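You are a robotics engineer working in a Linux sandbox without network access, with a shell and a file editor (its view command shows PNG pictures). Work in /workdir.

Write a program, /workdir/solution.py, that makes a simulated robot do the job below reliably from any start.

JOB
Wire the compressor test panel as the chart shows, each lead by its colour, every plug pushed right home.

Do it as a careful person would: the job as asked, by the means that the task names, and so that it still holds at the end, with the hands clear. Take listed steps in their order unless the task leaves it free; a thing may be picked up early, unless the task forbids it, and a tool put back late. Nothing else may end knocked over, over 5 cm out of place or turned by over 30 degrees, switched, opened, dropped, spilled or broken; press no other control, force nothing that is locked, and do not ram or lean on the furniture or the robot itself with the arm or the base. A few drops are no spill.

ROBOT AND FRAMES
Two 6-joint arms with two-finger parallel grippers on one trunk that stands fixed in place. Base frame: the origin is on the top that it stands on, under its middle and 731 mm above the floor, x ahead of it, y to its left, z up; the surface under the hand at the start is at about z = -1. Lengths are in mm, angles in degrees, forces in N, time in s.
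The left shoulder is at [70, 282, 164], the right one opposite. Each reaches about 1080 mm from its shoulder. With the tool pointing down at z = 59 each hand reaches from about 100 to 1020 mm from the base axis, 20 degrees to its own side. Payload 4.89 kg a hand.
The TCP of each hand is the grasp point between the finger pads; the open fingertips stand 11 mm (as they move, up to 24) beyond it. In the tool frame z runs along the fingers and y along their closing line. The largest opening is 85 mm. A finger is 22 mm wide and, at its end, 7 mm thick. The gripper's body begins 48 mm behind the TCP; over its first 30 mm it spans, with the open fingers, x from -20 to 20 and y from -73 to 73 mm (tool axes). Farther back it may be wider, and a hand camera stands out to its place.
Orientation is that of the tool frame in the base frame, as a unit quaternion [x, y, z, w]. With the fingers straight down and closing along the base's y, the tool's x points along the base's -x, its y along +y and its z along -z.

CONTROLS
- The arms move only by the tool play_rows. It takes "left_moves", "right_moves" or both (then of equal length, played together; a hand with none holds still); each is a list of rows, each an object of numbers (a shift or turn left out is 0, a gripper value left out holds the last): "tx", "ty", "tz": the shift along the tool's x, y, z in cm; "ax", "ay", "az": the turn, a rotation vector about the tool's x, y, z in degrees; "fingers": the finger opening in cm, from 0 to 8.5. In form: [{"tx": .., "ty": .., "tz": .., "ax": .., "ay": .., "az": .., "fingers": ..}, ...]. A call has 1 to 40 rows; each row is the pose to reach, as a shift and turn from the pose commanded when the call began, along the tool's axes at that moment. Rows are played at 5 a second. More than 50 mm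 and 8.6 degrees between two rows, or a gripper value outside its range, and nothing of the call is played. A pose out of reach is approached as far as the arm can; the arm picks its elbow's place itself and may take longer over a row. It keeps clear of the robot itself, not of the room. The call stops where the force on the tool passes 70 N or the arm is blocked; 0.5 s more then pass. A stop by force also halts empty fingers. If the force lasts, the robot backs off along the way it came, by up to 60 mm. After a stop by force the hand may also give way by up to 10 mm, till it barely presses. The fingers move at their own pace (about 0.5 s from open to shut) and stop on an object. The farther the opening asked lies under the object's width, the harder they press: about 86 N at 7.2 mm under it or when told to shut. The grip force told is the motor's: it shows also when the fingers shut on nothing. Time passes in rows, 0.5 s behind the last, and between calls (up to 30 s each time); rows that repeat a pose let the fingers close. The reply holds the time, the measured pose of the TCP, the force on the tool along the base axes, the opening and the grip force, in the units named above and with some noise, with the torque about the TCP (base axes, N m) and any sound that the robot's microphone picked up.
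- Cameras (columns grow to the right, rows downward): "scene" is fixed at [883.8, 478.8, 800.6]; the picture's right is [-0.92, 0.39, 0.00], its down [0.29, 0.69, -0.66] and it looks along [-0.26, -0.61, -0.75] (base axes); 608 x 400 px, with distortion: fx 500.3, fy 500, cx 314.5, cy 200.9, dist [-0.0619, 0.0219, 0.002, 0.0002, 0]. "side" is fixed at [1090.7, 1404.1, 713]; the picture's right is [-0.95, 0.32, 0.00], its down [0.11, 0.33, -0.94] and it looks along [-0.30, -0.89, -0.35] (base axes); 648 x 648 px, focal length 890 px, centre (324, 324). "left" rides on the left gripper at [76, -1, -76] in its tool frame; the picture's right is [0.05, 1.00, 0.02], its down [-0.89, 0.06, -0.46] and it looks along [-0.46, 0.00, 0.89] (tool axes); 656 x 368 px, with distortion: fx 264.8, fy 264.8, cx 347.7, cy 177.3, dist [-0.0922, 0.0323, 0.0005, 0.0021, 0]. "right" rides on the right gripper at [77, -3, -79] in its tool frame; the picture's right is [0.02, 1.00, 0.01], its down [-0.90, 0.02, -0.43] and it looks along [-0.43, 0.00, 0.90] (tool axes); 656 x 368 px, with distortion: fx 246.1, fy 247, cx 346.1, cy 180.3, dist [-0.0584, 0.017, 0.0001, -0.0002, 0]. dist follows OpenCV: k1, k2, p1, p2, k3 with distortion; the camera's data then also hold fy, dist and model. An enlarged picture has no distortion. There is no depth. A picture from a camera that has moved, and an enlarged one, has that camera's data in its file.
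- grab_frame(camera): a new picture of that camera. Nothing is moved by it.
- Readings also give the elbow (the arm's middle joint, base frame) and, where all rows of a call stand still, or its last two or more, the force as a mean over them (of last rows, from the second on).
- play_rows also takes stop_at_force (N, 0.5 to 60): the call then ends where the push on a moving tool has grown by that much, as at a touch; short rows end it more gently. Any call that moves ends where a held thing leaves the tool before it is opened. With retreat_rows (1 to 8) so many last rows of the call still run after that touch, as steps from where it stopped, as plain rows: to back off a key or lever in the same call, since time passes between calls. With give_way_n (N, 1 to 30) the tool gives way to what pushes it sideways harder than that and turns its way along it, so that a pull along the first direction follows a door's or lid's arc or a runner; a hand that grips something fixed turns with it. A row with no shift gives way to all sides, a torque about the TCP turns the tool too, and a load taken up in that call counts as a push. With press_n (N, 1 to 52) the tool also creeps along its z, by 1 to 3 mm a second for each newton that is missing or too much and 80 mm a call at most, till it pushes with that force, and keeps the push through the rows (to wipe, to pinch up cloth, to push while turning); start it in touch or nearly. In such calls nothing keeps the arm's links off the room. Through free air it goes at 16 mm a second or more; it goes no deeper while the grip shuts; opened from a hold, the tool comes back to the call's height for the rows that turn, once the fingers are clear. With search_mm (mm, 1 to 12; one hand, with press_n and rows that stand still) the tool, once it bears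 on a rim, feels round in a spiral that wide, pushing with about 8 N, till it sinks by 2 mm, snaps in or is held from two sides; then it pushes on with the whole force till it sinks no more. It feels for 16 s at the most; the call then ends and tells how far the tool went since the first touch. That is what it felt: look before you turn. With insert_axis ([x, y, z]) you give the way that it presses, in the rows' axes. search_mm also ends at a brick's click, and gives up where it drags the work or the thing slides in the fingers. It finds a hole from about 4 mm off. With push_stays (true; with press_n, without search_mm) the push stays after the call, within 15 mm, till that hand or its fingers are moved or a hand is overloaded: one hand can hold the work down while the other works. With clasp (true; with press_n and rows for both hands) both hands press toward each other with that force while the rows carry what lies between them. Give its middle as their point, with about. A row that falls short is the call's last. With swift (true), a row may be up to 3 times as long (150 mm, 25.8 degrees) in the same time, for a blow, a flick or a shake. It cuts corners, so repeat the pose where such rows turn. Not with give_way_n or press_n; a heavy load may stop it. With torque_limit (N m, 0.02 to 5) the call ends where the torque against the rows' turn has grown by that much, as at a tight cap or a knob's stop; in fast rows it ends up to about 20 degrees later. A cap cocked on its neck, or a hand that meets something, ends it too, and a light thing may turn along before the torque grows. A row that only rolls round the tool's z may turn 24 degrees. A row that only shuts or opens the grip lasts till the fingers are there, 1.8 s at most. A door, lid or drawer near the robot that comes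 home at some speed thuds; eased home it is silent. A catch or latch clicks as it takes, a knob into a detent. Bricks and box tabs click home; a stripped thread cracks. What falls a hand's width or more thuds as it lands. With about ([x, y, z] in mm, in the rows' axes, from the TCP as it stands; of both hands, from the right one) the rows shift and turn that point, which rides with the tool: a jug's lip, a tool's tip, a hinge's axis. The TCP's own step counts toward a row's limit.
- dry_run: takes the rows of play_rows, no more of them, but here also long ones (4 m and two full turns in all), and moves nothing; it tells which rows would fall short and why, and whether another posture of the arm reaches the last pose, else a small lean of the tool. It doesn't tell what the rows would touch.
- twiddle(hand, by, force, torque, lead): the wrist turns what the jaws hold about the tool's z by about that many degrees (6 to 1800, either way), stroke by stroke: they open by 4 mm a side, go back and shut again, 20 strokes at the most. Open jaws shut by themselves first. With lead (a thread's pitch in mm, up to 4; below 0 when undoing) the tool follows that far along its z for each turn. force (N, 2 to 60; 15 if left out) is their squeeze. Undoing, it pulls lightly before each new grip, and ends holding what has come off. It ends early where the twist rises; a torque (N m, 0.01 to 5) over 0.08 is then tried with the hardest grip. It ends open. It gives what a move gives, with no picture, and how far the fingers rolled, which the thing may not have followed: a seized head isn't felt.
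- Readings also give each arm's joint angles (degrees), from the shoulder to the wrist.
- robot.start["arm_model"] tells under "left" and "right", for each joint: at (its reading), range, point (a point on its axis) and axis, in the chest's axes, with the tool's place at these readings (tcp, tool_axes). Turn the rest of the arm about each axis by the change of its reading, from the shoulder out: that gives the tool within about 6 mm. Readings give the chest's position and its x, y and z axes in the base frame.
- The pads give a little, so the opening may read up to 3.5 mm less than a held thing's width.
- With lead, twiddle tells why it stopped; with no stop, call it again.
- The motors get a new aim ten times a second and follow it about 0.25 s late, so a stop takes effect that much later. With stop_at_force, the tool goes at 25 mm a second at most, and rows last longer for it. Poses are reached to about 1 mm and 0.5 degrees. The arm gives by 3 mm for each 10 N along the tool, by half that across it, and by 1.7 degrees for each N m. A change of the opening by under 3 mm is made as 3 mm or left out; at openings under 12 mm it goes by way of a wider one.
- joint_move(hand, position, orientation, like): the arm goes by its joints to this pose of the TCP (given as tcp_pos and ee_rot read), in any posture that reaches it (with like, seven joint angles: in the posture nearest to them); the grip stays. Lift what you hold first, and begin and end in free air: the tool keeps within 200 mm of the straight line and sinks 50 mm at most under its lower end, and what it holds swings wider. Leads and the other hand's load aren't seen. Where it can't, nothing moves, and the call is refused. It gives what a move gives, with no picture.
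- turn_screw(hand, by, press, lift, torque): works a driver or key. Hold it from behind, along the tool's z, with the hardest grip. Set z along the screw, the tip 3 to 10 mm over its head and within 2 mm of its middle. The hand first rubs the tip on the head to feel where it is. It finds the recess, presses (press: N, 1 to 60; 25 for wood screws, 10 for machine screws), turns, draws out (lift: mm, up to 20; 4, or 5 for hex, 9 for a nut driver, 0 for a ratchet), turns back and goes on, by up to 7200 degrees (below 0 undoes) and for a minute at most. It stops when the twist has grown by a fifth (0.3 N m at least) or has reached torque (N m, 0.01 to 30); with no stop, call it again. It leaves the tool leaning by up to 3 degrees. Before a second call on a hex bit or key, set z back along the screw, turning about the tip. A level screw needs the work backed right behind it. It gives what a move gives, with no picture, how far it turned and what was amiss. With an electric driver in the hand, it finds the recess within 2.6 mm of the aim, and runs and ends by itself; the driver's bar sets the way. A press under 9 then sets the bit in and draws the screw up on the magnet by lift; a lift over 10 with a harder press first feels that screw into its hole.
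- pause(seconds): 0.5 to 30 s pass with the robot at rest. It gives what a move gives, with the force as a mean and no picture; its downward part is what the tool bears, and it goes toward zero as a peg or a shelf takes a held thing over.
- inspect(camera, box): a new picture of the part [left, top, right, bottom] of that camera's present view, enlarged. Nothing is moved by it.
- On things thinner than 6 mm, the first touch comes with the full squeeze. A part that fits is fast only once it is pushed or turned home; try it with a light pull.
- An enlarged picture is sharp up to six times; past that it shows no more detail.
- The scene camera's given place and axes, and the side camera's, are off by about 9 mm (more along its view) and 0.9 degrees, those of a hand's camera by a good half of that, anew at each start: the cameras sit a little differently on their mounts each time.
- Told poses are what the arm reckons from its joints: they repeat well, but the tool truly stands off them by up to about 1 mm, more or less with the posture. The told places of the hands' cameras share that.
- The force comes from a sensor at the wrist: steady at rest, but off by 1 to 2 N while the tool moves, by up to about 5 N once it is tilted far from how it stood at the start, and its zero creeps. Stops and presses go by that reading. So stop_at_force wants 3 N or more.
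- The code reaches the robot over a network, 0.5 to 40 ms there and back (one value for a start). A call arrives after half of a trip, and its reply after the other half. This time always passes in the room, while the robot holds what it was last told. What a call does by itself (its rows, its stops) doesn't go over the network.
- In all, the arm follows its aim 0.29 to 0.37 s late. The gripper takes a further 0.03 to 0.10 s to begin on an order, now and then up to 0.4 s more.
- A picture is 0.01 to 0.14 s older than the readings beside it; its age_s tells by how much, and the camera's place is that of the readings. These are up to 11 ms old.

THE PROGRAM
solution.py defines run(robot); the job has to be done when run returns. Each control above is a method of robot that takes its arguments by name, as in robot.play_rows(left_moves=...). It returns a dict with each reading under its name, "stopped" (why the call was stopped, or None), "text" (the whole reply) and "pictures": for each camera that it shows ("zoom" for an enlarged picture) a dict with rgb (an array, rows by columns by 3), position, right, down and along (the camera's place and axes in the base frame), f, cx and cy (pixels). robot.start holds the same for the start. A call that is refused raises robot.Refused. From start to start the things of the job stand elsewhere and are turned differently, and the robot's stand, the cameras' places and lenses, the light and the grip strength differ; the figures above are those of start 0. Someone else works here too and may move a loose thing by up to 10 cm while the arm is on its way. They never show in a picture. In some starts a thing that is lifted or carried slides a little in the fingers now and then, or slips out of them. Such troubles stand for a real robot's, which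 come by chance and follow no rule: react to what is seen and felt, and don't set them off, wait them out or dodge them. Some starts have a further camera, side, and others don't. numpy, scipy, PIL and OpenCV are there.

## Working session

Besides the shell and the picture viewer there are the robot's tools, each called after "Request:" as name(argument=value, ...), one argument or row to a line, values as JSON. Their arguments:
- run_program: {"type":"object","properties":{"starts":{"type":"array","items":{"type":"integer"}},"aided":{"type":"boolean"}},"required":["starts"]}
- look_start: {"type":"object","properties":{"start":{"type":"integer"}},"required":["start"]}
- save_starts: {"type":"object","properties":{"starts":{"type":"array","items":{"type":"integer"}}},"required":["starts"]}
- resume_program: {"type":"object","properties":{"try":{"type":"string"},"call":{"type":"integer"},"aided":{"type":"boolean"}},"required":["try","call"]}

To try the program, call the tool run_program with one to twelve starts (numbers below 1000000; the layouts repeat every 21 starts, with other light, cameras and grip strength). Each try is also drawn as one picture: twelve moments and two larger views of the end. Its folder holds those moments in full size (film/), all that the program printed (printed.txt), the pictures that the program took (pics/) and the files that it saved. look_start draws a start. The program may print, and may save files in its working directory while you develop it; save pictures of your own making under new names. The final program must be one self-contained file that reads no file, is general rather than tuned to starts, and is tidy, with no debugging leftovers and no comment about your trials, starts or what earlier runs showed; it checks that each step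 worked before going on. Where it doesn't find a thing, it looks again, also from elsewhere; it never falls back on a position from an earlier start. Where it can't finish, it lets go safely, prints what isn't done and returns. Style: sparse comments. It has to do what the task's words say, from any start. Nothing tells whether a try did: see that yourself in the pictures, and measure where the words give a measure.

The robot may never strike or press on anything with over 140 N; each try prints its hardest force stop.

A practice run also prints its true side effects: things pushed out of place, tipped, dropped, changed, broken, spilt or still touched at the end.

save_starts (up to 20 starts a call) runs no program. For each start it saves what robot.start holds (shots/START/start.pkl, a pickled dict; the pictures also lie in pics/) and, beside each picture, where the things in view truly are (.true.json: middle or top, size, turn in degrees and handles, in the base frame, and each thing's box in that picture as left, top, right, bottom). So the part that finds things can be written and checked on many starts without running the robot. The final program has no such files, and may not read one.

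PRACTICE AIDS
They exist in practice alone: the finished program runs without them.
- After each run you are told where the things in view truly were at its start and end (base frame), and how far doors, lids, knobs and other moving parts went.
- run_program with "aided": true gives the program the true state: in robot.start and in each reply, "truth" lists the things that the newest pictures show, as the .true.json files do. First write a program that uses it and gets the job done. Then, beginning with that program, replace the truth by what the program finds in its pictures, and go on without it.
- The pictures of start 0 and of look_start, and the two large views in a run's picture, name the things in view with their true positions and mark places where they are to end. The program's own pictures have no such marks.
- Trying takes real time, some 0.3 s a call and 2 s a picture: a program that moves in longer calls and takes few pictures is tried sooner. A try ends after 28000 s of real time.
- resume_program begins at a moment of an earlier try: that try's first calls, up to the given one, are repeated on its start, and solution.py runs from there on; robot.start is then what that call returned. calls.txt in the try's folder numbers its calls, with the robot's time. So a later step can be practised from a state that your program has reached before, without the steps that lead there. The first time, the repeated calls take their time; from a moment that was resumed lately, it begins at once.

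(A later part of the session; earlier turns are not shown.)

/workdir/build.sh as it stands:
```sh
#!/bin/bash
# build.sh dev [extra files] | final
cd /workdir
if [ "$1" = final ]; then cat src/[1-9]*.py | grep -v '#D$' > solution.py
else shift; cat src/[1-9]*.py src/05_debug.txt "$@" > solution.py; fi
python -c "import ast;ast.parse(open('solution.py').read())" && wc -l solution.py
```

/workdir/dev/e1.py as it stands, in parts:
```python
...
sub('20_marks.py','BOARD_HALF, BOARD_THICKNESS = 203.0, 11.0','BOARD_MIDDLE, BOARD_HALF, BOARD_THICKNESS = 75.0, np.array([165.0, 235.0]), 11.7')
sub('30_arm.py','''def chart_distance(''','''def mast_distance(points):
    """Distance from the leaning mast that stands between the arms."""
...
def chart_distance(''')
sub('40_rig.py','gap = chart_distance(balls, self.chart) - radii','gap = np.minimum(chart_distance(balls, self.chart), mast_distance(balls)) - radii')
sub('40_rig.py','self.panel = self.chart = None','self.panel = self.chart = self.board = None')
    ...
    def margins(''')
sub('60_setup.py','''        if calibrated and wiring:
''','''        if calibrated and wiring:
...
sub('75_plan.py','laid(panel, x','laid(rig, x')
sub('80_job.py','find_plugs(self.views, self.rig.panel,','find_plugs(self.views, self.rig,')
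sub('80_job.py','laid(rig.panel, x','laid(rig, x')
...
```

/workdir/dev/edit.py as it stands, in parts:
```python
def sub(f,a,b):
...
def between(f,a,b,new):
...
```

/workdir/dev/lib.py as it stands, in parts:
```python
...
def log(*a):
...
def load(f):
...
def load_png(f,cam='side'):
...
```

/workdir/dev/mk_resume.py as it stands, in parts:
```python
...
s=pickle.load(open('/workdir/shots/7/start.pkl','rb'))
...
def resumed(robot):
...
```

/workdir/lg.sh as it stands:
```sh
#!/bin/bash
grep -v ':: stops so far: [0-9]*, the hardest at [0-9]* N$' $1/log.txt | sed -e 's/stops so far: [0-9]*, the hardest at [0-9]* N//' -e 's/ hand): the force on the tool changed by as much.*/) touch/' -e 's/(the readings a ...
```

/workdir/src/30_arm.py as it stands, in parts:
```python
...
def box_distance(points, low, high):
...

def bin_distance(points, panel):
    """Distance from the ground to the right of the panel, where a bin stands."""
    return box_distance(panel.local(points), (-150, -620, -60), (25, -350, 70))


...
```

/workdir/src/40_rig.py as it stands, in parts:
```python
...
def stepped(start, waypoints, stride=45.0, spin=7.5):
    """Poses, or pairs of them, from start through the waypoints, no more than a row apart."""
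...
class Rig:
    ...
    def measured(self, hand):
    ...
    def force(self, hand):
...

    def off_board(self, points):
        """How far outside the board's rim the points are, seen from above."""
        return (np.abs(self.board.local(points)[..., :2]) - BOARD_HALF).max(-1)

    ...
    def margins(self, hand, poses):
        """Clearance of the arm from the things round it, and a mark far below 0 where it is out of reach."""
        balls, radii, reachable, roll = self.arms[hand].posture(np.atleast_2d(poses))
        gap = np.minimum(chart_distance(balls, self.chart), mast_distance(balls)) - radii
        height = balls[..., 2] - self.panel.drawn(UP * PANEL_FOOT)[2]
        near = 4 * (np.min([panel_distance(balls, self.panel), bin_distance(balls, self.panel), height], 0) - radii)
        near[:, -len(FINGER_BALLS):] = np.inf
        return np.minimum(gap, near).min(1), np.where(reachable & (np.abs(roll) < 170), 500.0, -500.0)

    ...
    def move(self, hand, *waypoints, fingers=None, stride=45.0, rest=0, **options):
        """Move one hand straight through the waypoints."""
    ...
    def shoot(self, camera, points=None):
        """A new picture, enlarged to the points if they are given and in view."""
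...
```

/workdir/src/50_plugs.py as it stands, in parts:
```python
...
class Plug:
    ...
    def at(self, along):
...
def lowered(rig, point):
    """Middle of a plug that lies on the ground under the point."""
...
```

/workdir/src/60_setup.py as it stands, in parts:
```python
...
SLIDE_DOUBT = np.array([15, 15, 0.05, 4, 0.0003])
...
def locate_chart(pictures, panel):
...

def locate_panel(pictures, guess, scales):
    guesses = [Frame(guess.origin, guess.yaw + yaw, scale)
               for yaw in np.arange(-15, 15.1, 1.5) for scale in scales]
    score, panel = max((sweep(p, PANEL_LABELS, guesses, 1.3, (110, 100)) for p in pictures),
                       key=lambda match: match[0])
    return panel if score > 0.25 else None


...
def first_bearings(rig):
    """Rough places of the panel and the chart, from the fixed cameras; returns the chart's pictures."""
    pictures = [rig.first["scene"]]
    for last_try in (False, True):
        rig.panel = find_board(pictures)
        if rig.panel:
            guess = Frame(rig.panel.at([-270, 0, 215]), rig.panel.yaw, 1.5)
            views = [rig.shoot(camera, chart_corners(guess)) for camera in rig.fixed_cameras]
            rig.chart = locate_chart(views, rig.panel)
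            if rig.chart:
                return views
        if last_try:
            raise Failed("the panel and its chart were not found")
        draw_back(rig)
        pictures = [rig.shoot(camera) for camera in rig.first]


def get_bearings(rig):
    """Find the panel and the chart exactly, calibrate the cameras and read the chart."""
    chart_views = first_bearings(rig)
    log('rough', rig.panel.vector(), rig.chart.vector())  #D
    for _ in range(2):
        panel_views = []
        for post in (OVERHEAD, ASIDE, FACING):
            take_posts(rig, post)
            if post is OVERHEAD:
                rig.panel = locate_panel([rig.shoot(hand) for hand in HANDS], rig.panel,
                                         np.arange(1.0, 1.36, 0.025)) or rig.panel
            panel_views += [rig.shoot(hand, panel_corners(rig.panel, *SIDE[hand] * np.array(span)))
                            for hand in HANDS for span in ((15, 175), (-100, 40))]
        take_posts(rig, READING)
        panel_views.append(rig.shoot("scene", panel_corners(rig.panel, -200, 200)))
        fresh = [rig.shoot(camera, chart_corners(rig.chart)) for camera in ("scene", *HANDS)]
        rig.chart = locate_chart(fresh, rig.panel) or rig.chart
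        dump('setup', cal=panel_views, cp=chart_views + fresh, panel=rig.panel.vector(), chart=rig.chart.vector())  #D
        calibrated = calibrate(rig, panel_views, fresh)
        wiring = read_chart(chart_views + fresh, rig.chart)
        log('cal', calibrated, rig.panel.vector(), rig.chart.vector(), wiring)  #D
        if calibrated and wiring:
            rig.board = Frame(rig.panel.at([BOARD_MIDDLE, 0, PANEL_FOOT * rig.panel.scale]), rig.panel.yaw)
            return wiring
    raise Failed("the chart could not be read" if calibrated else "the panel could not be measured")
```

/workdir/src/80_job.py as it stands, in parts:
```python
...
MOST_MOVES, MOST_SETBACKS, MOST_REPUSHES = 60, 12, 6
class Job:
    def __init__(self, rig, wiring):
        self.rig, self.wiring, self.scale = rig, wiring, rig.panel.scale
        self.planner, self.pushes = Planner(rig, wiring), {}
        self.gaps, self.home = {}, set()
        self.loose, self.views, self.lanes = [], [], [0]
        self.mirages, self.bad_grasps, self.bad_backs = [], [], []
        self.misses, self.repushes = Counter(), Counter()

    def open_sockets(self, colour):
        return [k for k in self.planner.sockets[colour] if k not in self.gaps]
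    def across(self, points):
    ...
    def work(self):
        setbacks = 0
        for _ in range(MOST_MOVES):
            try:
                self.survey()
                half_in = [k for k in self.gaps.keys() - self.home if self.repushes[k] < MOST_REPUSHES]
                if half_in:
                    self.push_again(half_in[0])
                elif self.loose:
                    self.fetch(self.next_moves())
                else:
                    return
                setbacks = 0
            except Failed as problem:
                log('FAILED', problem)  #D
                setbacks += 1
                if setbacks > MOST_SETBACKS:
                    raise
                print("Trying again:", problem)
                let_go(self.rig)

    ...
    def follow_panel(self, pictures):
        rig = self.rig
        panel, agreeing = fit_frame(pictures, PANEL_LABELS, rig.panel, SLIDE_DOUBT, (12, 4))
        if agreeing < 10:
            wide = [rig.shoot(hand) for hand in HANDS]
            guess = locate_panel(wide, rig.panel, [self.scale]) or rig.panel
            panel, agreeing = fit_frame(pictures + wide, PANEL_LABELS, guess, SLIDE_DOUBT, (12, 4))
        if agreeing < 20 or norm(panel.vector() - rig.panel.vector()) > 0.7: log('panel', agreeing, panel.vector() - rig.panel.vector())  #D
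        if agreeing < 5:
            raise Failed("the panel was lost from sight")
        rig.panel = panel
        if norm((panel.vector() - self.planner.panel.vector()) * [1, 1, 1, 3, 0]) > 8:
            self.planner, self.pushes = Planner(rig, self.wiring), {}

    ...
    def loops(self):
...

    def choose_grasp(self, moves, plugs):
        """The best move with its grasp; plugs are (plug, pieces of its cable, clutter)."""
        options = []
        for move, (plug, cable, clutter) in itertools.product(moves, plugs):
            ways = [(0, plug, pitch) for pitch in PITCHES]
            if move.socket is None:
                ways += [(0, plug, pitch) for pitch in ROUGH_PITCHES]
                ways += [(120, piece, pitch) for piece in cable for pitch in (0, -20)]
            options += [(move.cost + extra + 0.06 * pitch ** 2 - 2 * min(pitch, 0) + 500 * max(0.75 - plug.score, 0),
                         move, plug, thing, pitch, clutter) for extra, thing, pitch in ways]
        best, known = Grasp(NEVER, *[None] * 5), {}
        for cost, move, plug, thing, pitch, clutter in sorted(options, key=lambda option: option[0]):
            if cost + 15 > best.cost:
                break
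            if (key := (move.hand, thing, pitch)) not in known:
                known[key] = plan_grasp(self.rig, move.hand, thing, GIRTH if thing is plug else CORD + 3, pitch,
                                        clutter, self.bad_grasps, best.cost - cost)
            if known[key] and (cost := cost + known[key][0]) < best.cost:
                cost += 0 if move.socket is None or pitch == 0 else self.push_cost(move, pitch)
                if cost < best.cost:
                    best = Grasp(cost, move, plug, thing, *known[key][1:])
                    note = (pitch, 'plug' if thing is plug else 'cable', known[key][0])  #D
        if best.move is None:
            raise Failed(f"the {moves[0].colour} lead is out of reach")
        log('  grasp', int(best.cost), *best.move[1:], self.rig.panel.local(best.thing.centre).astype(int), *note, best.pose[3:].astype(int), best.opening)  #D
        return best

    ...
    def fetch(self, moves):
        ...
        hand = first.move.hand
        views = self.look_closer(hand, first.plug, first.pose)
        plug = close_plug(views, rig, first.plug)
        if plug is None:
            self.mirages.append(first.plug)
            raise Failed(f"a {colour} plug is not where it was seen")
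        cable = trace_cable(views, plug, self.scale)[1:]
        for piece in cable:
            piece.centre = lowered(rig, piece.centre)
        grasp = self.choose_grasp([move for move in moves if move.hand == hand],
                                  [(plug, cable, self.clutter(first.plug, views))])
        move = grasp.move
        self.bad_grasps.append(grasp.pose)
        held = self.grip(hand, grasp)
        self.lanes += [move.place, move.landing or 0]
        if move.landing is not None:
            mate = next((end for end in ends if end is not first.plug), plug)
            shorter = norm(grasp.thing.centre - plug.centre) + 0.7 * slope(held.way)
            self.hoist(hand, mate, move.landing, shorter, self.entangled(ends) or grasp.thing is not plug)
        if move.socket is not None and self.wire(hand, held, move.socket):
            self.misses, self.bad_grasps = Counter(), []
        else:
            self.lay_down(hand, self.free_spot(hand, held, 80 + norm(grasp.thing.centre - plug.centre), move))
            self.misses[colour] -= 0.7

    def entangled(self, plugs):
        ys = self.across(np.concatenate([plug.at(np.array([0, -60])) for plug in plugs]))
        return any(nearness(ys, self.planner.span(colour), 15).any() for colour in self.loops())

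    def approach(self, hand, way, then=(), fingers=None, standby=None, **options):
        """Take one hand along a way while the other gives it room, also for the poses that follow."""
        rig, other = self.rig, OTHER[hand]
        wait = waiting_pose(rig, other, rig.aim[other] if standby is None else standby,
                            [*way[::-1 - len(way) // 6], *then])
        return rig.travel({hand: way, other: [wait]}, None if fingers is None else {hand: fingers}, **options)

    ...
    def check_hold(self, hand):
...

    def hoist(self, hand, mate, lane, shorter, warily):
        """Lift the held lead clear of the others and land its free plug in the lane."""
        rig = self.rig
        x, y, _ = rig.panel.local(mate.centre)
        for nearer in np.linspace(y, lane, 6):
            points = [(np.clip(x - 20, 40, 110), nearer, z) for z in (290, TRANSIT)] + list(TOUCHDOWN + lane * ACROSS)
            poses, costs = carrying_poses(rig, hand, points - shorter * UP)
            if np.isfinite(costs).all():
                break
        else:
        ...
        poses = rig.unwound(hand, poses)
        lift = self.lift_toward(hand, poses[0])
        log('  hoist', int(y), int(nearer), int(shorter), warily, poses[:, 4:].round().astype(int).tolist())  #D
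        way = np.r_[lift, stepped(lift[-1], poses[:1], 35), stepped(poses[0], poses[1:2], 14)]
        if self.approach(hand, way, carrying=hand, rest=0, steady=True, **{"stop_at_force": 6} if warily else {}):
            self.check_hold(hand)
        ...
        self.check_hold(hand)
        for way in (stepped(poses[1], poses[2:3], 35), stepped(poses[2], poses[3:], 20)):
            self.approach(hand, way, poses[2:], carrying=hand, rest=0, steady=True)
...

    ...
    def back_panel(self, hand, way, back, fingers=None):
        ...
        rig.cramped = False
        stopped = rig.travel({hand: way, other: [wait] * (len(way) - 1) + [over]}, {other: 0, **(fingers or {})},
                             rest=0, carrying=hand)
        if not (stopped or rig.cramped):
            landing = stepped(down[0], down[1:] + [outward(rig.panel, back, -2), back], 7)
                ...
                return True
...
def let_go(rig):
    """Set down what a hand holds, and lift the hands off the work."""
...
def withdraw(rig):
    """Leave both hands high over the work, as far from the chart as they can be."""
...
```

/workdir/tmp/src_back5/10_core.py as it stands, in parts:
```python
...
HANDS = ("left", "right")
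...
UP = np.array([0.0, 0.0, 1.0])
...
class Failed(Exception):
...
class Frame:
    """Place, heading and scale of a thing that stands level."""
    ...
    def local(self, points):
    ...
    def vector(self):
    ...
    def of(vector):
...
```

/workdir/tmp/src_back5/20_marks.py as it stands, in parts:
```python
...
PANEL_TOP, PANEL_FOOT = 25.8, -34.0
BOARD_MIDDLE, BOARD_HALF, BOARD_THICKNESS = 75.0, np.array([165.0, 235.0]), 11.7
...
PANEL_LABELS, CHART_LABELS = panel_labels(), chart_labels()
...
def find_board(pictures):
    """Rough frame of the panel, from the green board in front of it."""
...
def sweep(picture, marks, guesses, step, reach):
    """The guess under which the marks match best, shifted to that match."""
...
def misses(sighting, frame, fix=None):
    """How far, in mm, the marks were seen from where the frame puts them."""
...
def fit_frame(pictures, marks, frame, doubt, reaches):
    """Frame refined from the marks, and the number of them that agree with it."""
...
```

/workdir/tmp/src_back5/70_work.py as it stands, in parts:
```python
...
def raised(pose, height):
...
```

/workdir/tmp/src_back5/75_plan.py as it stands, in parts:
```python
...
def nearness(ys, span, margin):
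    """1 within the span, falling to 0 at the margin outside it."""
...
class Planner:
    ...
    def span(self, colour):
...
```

View /workdir/tmp/m.png

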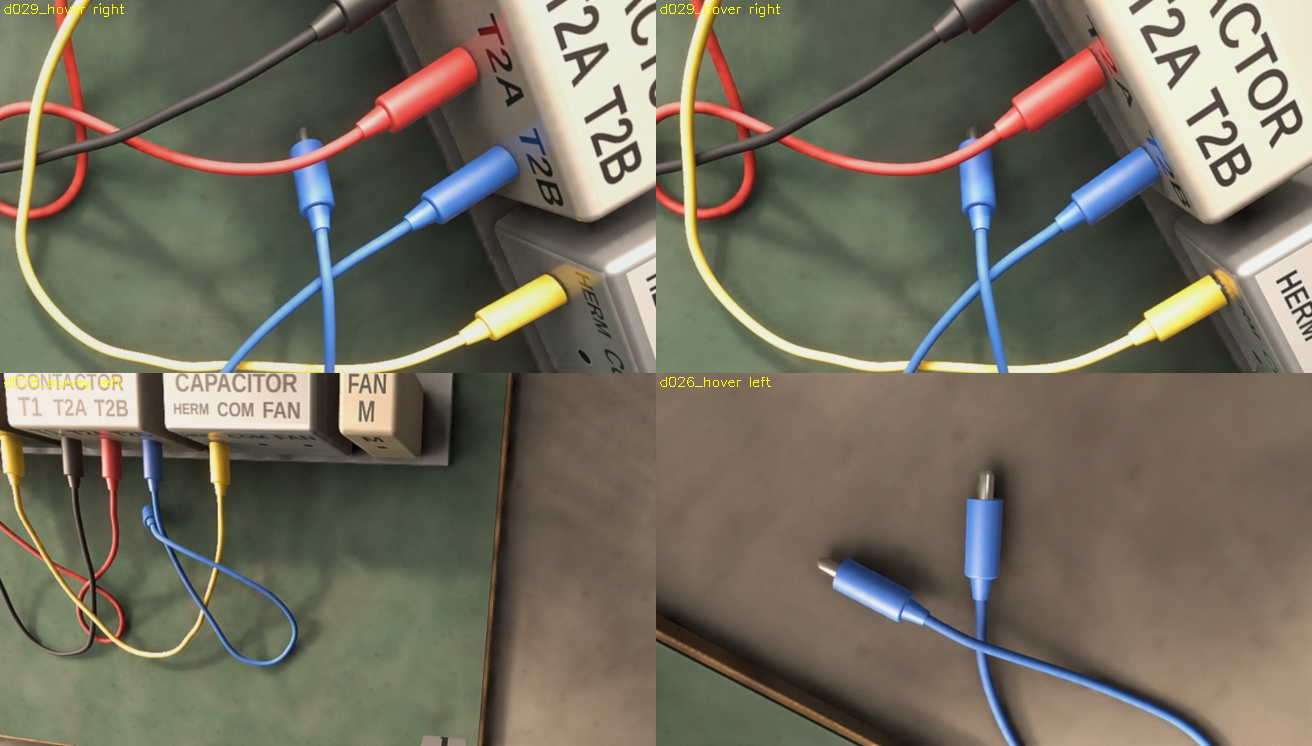

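```bash
cd /workdir && cp -r src tmp/src_back6 && cd dev && python - <<'EOF'
from edit import *
# bin relative to the fixed board
sub('30_arm.py','''def bin_distance(points, panel):
    """Distance from the ground to the right of the panel, where a bin stands."""
    return box_distance(panel.local(points), (-150, -620, -60), (25, -350, 70))''','''def bin_distance(points, board):
    """Distance from the ground to the right of the board, where a bin stands."""
    return box_distance(board.local(points), (-225, -620, -20), (-50, -350, 110))''')
sub('40_rig.py','bin_distance(balls, self.panel)','bin_distance(balls, self.board)')
sub('40_rig.py','''    def off_board(self, points):
''','''    def place_work(self, panel):
        """Note where the panel stands at first, and with it the board under it."""
        self.panel = panel
        self.board = Frame(panel.at([BOARD_MIDDLE, 0, PANEL_FOOT * panel.scale]), panel.yaw)

    def off_board(self, points):
''')
sub('60_setup.py','''        rig.panel = find_board(pictures)
        if rig.panel:
            guess = Frame(rig.panel.at([-270, 0, 215]), rig.panel.yaw, 1.5)
''','''        if panel := find_board(pictures):
            rig.place_work(panel)
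            guess = Frame(panel.at([-270, 0, 215]), panel.yaw, 1.5)
''')
sub('60_setup.py','''            rig.chart = locate_chart(views, rig.panel)
''','''            rig.chart = locate_chart(views, panel)
''')
sub('60_setup.py','''                rig.panel = locate_panel([rig.shoot(hand) for hand in HANDS], rig.panel,
                                         np.arange(1.0, 1.36, 0.025)) or rig.panel
''','''                wide = [rig.shoot(hand) for hand in HANDS]
                rig.place_work(locate_panel(wide, rig.panel, np.arange(1.0, 1.36, 0.025), 15, 105) or rig.panel)
''')
sub('60_setup.py','''            rig.board = Frame(rig.panel.at([BOARD_MIDDLE, 0, PANEL_FOOT * rig.panel.scale]), rig.panel.yaw)
''','''            rig.place_work(rig.panel)
''')
sub('60_setup.py','''def locate_panel(pictures, guess, scales):
    guesses = [Frame(guess.origin, guess.yaw + yaw, scale)
               for yaw in np.arange(-15, 15.1, 1.5) for scale in scales]
    score, panel = max((sweep(p, PANEL_LABELS, guesses, 1.3, (110, 100)) for p in pictures),''','''def locate_panel(pictures, guess, scales, angle, reach):
    guesses = [Frame(guess.origin, guess.yaw + yaw, scale)
               for yaw in np.arange(-angle, angle + 1, 1.5) for scale in scales]
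    score, panel = max((sweep(p, PANEL_LABELS, guesses, 1.3, (reach + 5, reach - 5)) for p in pictures),''')
sub('60_setup.py','(reach + 5, reach - 5)','(reach, reach)')
sub('60_setup.py',', 15, 105)',', 15, 110)')
sub('80_job.py','''locate_panel(wide, rig.panel, [self.scale]) or''','''locate_panel(wide, rig.panel, [self.scale], 51, 170) or''')
# guarded carrying
sub('80_job.py','''        self.misses, self.repushes = Counter(), Counter()
''','''        self.misses, self.repushes = Counter(), Counter()
        self.tangle = None
''')
sub('80_job.py','''                ways += [(120, piece, pitch) for piece in cable for pitch in (0, -20)]
''','''                ways += [(120 + 400 * self.before_seat(piece), piece, pitch) for piece in cable for pitch in (0, -20)]
''')
sub('80_job.py','''    def choose_grasp(self, moves, plugs):
''','''    def before_seat(self, thing):
        """Near 1 where the cable of a seated plug is likely to pass."""
        return sum(nearness(self.across(thing.centre), [self.planner.ys[socket]], 22) for socket in self.gaps)

    def choose_grasp(self, moves, plugs):
''')
sub('80_job.py','''            piece.centre = lowered(rig, piece.centre)
''','''            piece.centre = np.maximum(lowered(rig, piece.centre), piece.centre - 14 * UP)
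''')
sub('80_job.py','''        self.lanes += [move.place, move.landing or 0]
''','''        self.lanes += [move.place, move.landing or 0]
        if grasp.thing is not plug or self.entangled(ends):
            self.tangle = rig.aim[hand]
''')
sub('80_job.py','''shorter, self.entangled(ends) or grasp.thing is not plug)''','''shorter)''')
sub('80_job.py','''        return any(nearness(ys, self.planner.span(colour), 15).any() for colour in self.loops())

''','''        spans = [self.planner.span(colour) for colour in self.loops()] + [[self.planner.ys[k]] for k in self.gaps]
        return any(nearness(ys, span, 15).any() for span in spans)

    def travel(self, hand, ways, fingers, **options):
        """Move the hands; a lead that was taken from a tangle is pulled gently, and brought back if it holds fast."""
        rig, tangle = self.rig, self.tangle
        if tangle is None:
            return rig.travel(ways, fingers, **options)
        if rig.travel(ways, fingers, stop_at_force=min(5 + sum(self.misses.values()), 10), **options):
            log('  caught', rig.force(hand), rig.aim[hand] - tangle)  #D
            self.check_hold(hand)
            rig.travel({hand: [raised(tangle, np.clip(rig.aim[hand][2] - tangle[2] - 10, 1, 25))]}, carrying=hand)
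            raise Failed("a lead is caught")
        return None

''')
sub('80_job.py','''        return rig.travel({hand: way, other: [wait]}, None if fingers is None else {hand: fingers}, **options)''',
'''        self.travel(hand, {hand: way, other: [wait]}, None if fingers is None else {hand: fingers}, **options)''')
sub('80_job.py','''    def hoist(self, hand, mate, lane, shorter, warily):''','''    def hoist(self, hand, mate, lane, shorter):''')
sub('80_job.py','''int(shorter), warily,''','''int(shorter), self.tangle is not None,''')
between('80_job.py','''        if self.approach(hand, way, carrying=hand, rest=0, steady=True, **''','''        for way in (stepped(poses[1]''','''        self.approach(hand, way, carrying=hand, rest=0, steady=True)
        self.check_hold(hand)
        self.tangle = None
''')
sub('80_job.py','''        stopped = rig.travel({hand: way, other: [wait] * (len(way) - 1) + [over]}, {other: 0, **(fingers or {})},
                             rest=0, carrying=hand)
''','''        stopped = self.travel(hand, {hand: way, other: [wait] * (len(way) - 1) + [over]},
                              {other: 0, **(fingers or {})}, rest=0, carrying=hand)
''')
sub('80_job.py','''        for _ in range(MOST_MOVES):
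            try:
''','''        for _ in range(MOST_MOVES):
            self.tangle = None
            try:
''')
EOF
cd .. && ./build.sh dev && cat dev/mk_resume.py && ls dev/main* && ls runs/039_start101/pics | tail -12 | tr '\n' ' ' && grep -n -E " 45[0-9]\.| 49[0-3]\." runs/039_start101/calls.txt | cut -d: -f2 | tr '\n' ';'
```

```text
2108 solution.py
# mk_resume.py run dumpname -> tmp/resume_data.py
from lib import *
run,name=sys.argv[1:3]
d=pickle.load(open(glob.glob(f'/workdir/runs/{run}/{name}*.pkl')[0],'rb'))
fix={}
for f in sorted(glob.glob(f'/workdir/runs/{run}/d00[12]*.pkl')):
    e=pickle.load(open(f,'rb'))
    for v in e.get('views',[]): fix[v['camera']]=v['fix'].tolist()
    if 'survey' in f: first=e['panel'].tolist()
s=pickle.load(open('/workdir/shots/7/start.pkl','rb'))
tolist=lambda x: {k:tolist(v) for k,v in x.items()} if isinstance(x,dict) else np.asarray(x).tolist() if not isinstance(x,(str,set)) else x
D=dict(fix=fix,first=first,arm_model=tolist(s['arm_model']),**{k:tolist(v) for k,v in d.items() if k not in('views',)})
open('/workdir/tmp/resume_data.py','w').write('\nD = %r\n'%D+'''
class _R:
    def __init__(s, robot):
        s.r = robot
        s.start = dict(robot.start, arm_model=D['arm_model'], pictures={c: robot.grab_frame(camera=c)['pictures'][c] for c in ('scene', 'left', 'right')})
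    def __getattr__(s, k): return getattr(s.r, k)
def resumed(robot):
    rig = Rig(_R(robot))
    for c, f in D['fix'].items(): rig.fix[c][:] = f
    rig.panel, rig.chart, P = Frame.of(D['panel']), Frame.of(D['chart']), Frame.of(D['first'])
    rig.board = Frame(P.at([BOARD_MIDDLE, 0, PANEL_FOOT * P.scale]), P.yaw)
    rig.aim = {h: np.array(D['aim'][h]) for h in HANDS}
    job = Job.__new__(Job); job.rig, job.scale, job.home, job.half_in, job.misses = rig, P.scale, set(), {}, Counter()
    job.wiring = ['black', 'red', 'yellow', 'black', 'red', 'blue', 'yellow', 'blue', 'white', 'white']
    return rig, job
''')
print({k:v for k,v in D.items() if k!='arm_model'})
dev/main_aided.py
dev/main_dry.py
dev/main_hoist.py
dev/main_jam.py
dev/main_look.py
dev/main_outline.py
dev/main_press.py
dev/main_survey.py
dev/main_touch.py
dev/main_touch2.py
dev/main_trunk.py
402_zoom.json 402_zoom.png 403_zoom.json 403_zoom.png 404_zoom.json 404_zoom.png 405_zoom.json 405_zoom.png 406_left.json 406_left.png 407_right.json 407_right.png 237 450.3 s play_rows;238 452.9 s play_rows;239 454.1 s play_rows;240 457.0 s play_rows;241 457.0 s inspect;242 457.1 s inspect;243 457.1 s inspect;244 457.1 s inspect;245 457.1 s inspect;256 490.5 s play_rows;257 493.2 s play_rows;258 493.2 s inspect;259 493.2 s inspect;260 493.2 s inspect;261 493.2 s inspect;262 493.2 s inspect;263 493.4 s grab_frame;264 493.4 s grab_frame;
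```

```bash
cd /workdir && cd dev && python mk_resume.py 039_start101 d028 | cut -c1-100 && cat > main_go_on.py <<'EOF'

def run(robot):
    rig, old = resumed(robot)
    rig.aim = {h: rig.measured(h) for h in HANDS}
    job = Job(rig, old.wiring)
    job.home = set(D['home']); job.gaps = dict.fromkeys(job.home, 0); job.lanes = [0, 460]
    try:
        job.work()
    except Failed as e:
        print('Stopped', e)
    let_go(rig); withdraw(rig)
    print(sorted(job.home))
EOF
python - <<'EOF'
from lib import *
D=load('/workdir/runs/039_start101/d028_survey.pkl'); P=Frame.of(D['panel'])
fix={v.camera:v.fix for v in D['views']}
w=[load_png('/workdir/runs/039_start101/pics/%s.png'%n,n[4:]) for n in ('406_left','407_right')]
for p in w: p.fix=fix[p.camera]
t=time.time(); g=locate_panel(w,P,[P.scale],51,170); print(P.vector(),g.vector(),time.time()-t)
f,a=fit_frame(w,PANEL_LABELS,g,SLIDE_DOUBT,(12,4)); print(f.vector(),a)
EOF
(timeout 200 python t_flow.py 17,12 | cut -c1-300); cd .. && ./build.sh dev tmp/resume_data.py dev/main_go_on.py
```

```text
{'fix': {'left': [-1.7694781091798606, 1.506779421908022, -8.111069101784029, 0.031011501549874552, 
[449.89 -88.03  42.11   7.22   1.08] [517.07  23.82  42.11  32.72   1.08] 1.7201244831085205
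[517.67  24.24  42.05  31.82   1.08] 22
17 cpu 41 sim 363 whi/l>460 blu/l>300 red/lR red/lT2A bla/lC bla/lT1 yel/lS yel/rHERM blu/lT2B blu/rCOM whi/lFAN whi/lM
  attempts 113
12 cpu 45 sim 360 whi/l>460 blu/l>360 red/lR red/lT2A bla/lC bla/lT1 yel/lS yel/lHERM blu/lT2B blu/lCOM whi/lFAN whi/lM
2137 solution.py
```

Request:
resume_program(
  try="039_start101",
  call=239,
)

```text
start 101: the program ran to its end; ended at 689 s after 103 calls; force stops 1, the hardest at 70 N; side effects: none; picture: runs/040_start101/film.png
truly, at the start (base frame, mm): black test lead middle [607.0, 57.0, 9.0]; black bullet plug middle [544.0, 7.0, 12.0], turned 109.0 degrees; black bullet plug middle [497.0, 35.0, 12.0], turned 100.0 degrees; red test lead middle [660.0, -266.0, 9.0]; red bullet plug middle [568.0, -268.0, 12.0], turned 85.0 degrees; red bullet plug middle [568.0, -228.0, 12.0], turned 67.0 degrees; yellow test lead middle [632.0, 129.0, 9.0]; yellow bullet plug middle [550.0, 87.0, 12.0], turned 102.0 degrees; yellow bullet plug middle [543.0, 115.0, 12.0], turned 75.0 degrees; blue test lead middle [611.0, -153.0, 9.0]; blue bullet plug middle [573.0, -176.0, 13.0], turned 63.0 degrees; blue bullet plug middle [494.0, -184.0, 12.0], turned 98.0 degrees; white test lead middle [615.0, -41.0, 9.0]; white bullet plug middle [532.0, -113.0, 12.0], turned 105.0 degrees; white bullet plug middle [545.0, -65.0, 12.0], turned 150.0 degrees; blue shirt middle [386.0, -579.0, 43.0], its own corners (two of the hem, then the upper outer ends) [[368.0, -487.0, 2.0], [406.0, -588.0, 1.0], [249.0, -514.0, 11.0], [438.0, -504.0, 0.0]], the middle of its top edge [366.0, -693.0, 4.0], 12% lying open
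truly, at the end (base frame, mm): black test lead middle [563.0, -186.0, 24.0]; black bullet plug middle [480.0, -249.0, 44.0], turned 98.0 degrees; black bullet plug middle [466.0, -141.0, 44.0], turned 97.0 degrees; red test lead middle [547.0, -153.0, 24.0]; red bullet plug middle [463.0, -112.0, 44.0], turned 94.0 degrees; red bullet plug middle [476.0, -219.0, 44.0], turned 99.0 degrees; yellow test lead middle [550.0, -103.0, 28.0]; yellow bullet plug middle [472.0, -188.0, 44.0], turned 98.0 degrees; yellow bullet plug middle [453.0, -34.0, 43.0], turned 95.0 degrees; blue test lead middle [536.0, -15.0, 28.0]; blue bullet plug middle [459.0, -81.0, 44.0], turned 98.0 degrees; blue bullet plug middle [449.0, -3.0, 44.0], turned 98.0 degrees; white test lead middle [528.0, 58.0, 24.0]; white bullet plug middle [439.0, 74.0, 43.0], turned 97.0 degrees; white bullet plug middle [445.0, 27.0, 44.0], turned 98.0 degrees; compressor test panel middle [413.0, -93.0, 39.0], turned 97.0 degrees
[0, 1, 2, 3, 4, 5, 6, 7, 8, 9]
```

```bash
cd /workdir && ./lg.sh runs/040_start101 200 | grep -v -E "seat|close|push|snap" | head -24; for s in 20 100 102 103 105 109 111 112 114 115 117; do echo "== $s snaps $(grep -c snap runs/039_start$s/log.txt)"; ./lg.sh runs/039_start$s 200 | grep -E "FAILED|cannot|AGAIN|pull|landed|chart|::" | grep -v -E "heard: snap$|row [2-5] \((left|right)\) touch"; done; grep -h hoist runs/03[89]_*/log.txt | grep -c True;  grep -h hoist runs/03[89]_*/log.txt | wc -l
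```

```text
479.3 loose whi0.90(79,462,-41,11) whi0.82(106,395,-41,7) blu0.58(46,-16,-20,60)
479.3 grasp 700 blue right 7 None 140.0 [ 46 -16 -20] 32 plug 411.41 [66 10 4] 18.84
493.4 grasp 757 blue right 7 None 140.0 [ 47 -15 -21] 32 plug 486.14 [77 11 -2] 20.22
501.4 shut 10.33 [-0.2 0.4 1.5]
522.9 back [ 0.26 -0.19 -0.11] [-1.23 0.66 0. ] [37 -9 -1]
522.9 held 0.88 [0.01 0. 0.04] -1.17 [10 4 33]
522.9 cannot 9.09 [ 5.16 0. 27.65] 76.14 40.97
531.8 laid [ 99.11 140. -9.99] 1.02 11.2
538.3 loose whi0.93(79,462,-41,11) whi0.88(106,395,-42,8) blu0.77(73,134,-23,-16)
538.3 grasp 188 blue left 7 None 140.0 [ 73 134 -23] 16 plug 15.87 [ -8 -2 -14] 18.84
552.2 grasp 180 blue left 7 None 140.0 [ 74 133 -24] 8 plug 18.93 [ -9 -3 -21] 18.84
558.4 shut 10.05 [-0.6 0.5 0.6]
565.8 back [-0.49 0.32 0.07] [-1.03 -0.17 1.1 ] [-22 28 11]
565.8 held 0.87 [-0.49 -0. -0.34] 0.12 [ 5 -30 4]
565.8 local 4 [-0.68 -2.27 0. -0.08 0. ]
575.4 panel 37 [-0.82 -0.09 -0.02 0.14 -0. ]
575.4 loose whi0.92(81,462,-40,10) whi0.77(107,394,-40,8)
575.4 grasp 338 white left 8 190.0 190.0 [ 81 462 -40] 8 plug 27.17 [28 -3 5] 22.72
588.2 grasp 313 white left 8 190.0 190.0 [ 82 460 -41] 0 plug 5.82 [14 1 -4] 18.84
594.4 shut 10.05 [-0.7 0.1 0.3]
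594.4 hoist 394 394 0 False [[0, 0], [0, 0], [0, 0], [0, 0], [0, 0], [0, 0]]
615.5 back [0.39 0.54 0.2 ] [-1.23 -0.14 0.9 ] [67 19 2]
615.5 held 0.68 [ 0.37 -0. -0.58] 4.41 [ 7 -29 -3]
615.5 local 4 [-0.12 -1.93 0. -0.07 0. ]
== 20 snaps 10
165.0 FAILED the fingers did not get hold of the red lead
191.9 :: stopped in row 11 (left) touch
191.9 landed [ 0.45 -0.18 5.93 0.11 0.2 0.01] [0.4 0.4 1.3] 35.9
194.9 FAILED the fingers did not get hold of the red lead
== 100 snaps 10
== 102 snaps 10
== 103 snaps 10
360.2 pull [-0.49 -0.31 0.1 ]
366.9 cannot 4.3 [-0.16 0. 27.08] 70.62 29.81
== 105 snaps 10
== 109 snaps 10
== 111 snaps 10
== 112 snaps 10
== 114 snaps 10
64.4 landed [ 0.72 -0.85 2.48 -0.4 -0.13 -0.01] [-1.4 1.4 6.1] 18.9
== 115 snaps 10
== 117 snaps 10
382.7 :: stopped in row 2 (left hand): the force on the tool passed its limit at 70 N 
387.0 FAILED the fingers did not get hold of the yellow lead
549.7 cannot 0.0 [ 6.63 -0. 19.73] 90.84 14.73
4
150
```

```bash
cd /workdir; ./lg.sh runs/039_start103 170 | grep -v -E "seat|close|loose" | awk '$1>335 && $1<375';  ./lg.sh runs/039_start20 170 | grep -v -E "seat|close|loose" | awk '$1>140 && $1<230'; ./build.sh dev
```

```text
336.2 shut 10.04 [-1. 1.9 4.6]
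336.2 hoist 185 185 16 False [[0, 0], [0, 0], [0, 0], [0, 0], [0, 0], [0, 0]]
354.6 back [-1.09 0.19 0.13] [-4.76 -1.9 1.4 ] [-1 19 0]
354.6 held 0.66 [-0.19 0. 0.9 ] 5.68 [ -5 -18 24]
357.7 push 0 [2.5 0. 0. ] 9.25 [8.62 0.09 1.28] [14.57 -3.18 -1.5 ] [-9.22 -4. 1.3 ] 67.6
358.8 push 1 [-1.5 -0.96 -1.25] 9.31 [8.55 0.16 1.46] [24.17 -2.88 -1.6 ] [-20.09 -5.24 4.6 ] 67.5
360.2 pull [-0.49 -0.31 0.1 ]
366.9 back [ 0.1 0.42 -0.07] [ 0.74 -1.98 -1.1 ] [-1 19 0]
366.9 held 0.91 [0.66 0. 0.99] -1.31 [-3 -8 29]
366.9 local 3 [ 1.54 0.45 -0. 0.82 -0. ]
366.9 cannot 4.3 [-0.16 0. 27.08] 70.62 29.81
372.9 :: stopped in row 4 (left) touch
372.9 laid [ 89.68 105. -9.37] 2.45 11.3
152.2 grasp 871 red right 4 -100.0 -100.0 [ 66 -155 -34] 24 plug 486.26 [ 0 -8 23] 25.79
160.8 shut 0.0 [ 2.3 2.2 12.1]
165.0 FAILED the fingers did not get hold of the red lead
168.8 grasp 729 red left 1 -70.0 -70.0 [ 54 -169 -35] 16 plug 391.19 [35 -9 12] 37.34
185.7 grasp 749 red left 1 -70.0 -70.0 [ 54 -168 -35] 16 plug 411.67 [ 35 -10 14] 36.24
191.9 :: stopped in row 11 (left) touch
191.9 landed [ 0.45 -0.18 5.93 0.11 0.2 0.01] [0.4 0.4 1.3] 35.9
194.9 FAILED the fingers did not get hold of the red lead
199.0 grasp 910 red left None -10.0 -60.0 [ 112 -170 -33] -20 cable 109.61 [-43 -14 -15] 23.25
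215.3 grasp 879 red left None -10.0 -60.0 [ 123 -176 -35] -20 cable 78.25 [-42 -13 -14] 17.73
222.6 shut 1.63 [-0.9 0.5 -0.4]
222.6 hoist -168 -168 48 True [[-15, 1], [-30, 3], [0, 0], [0, 0], [0, 0], [0, 0]]
2108 solution.py
```

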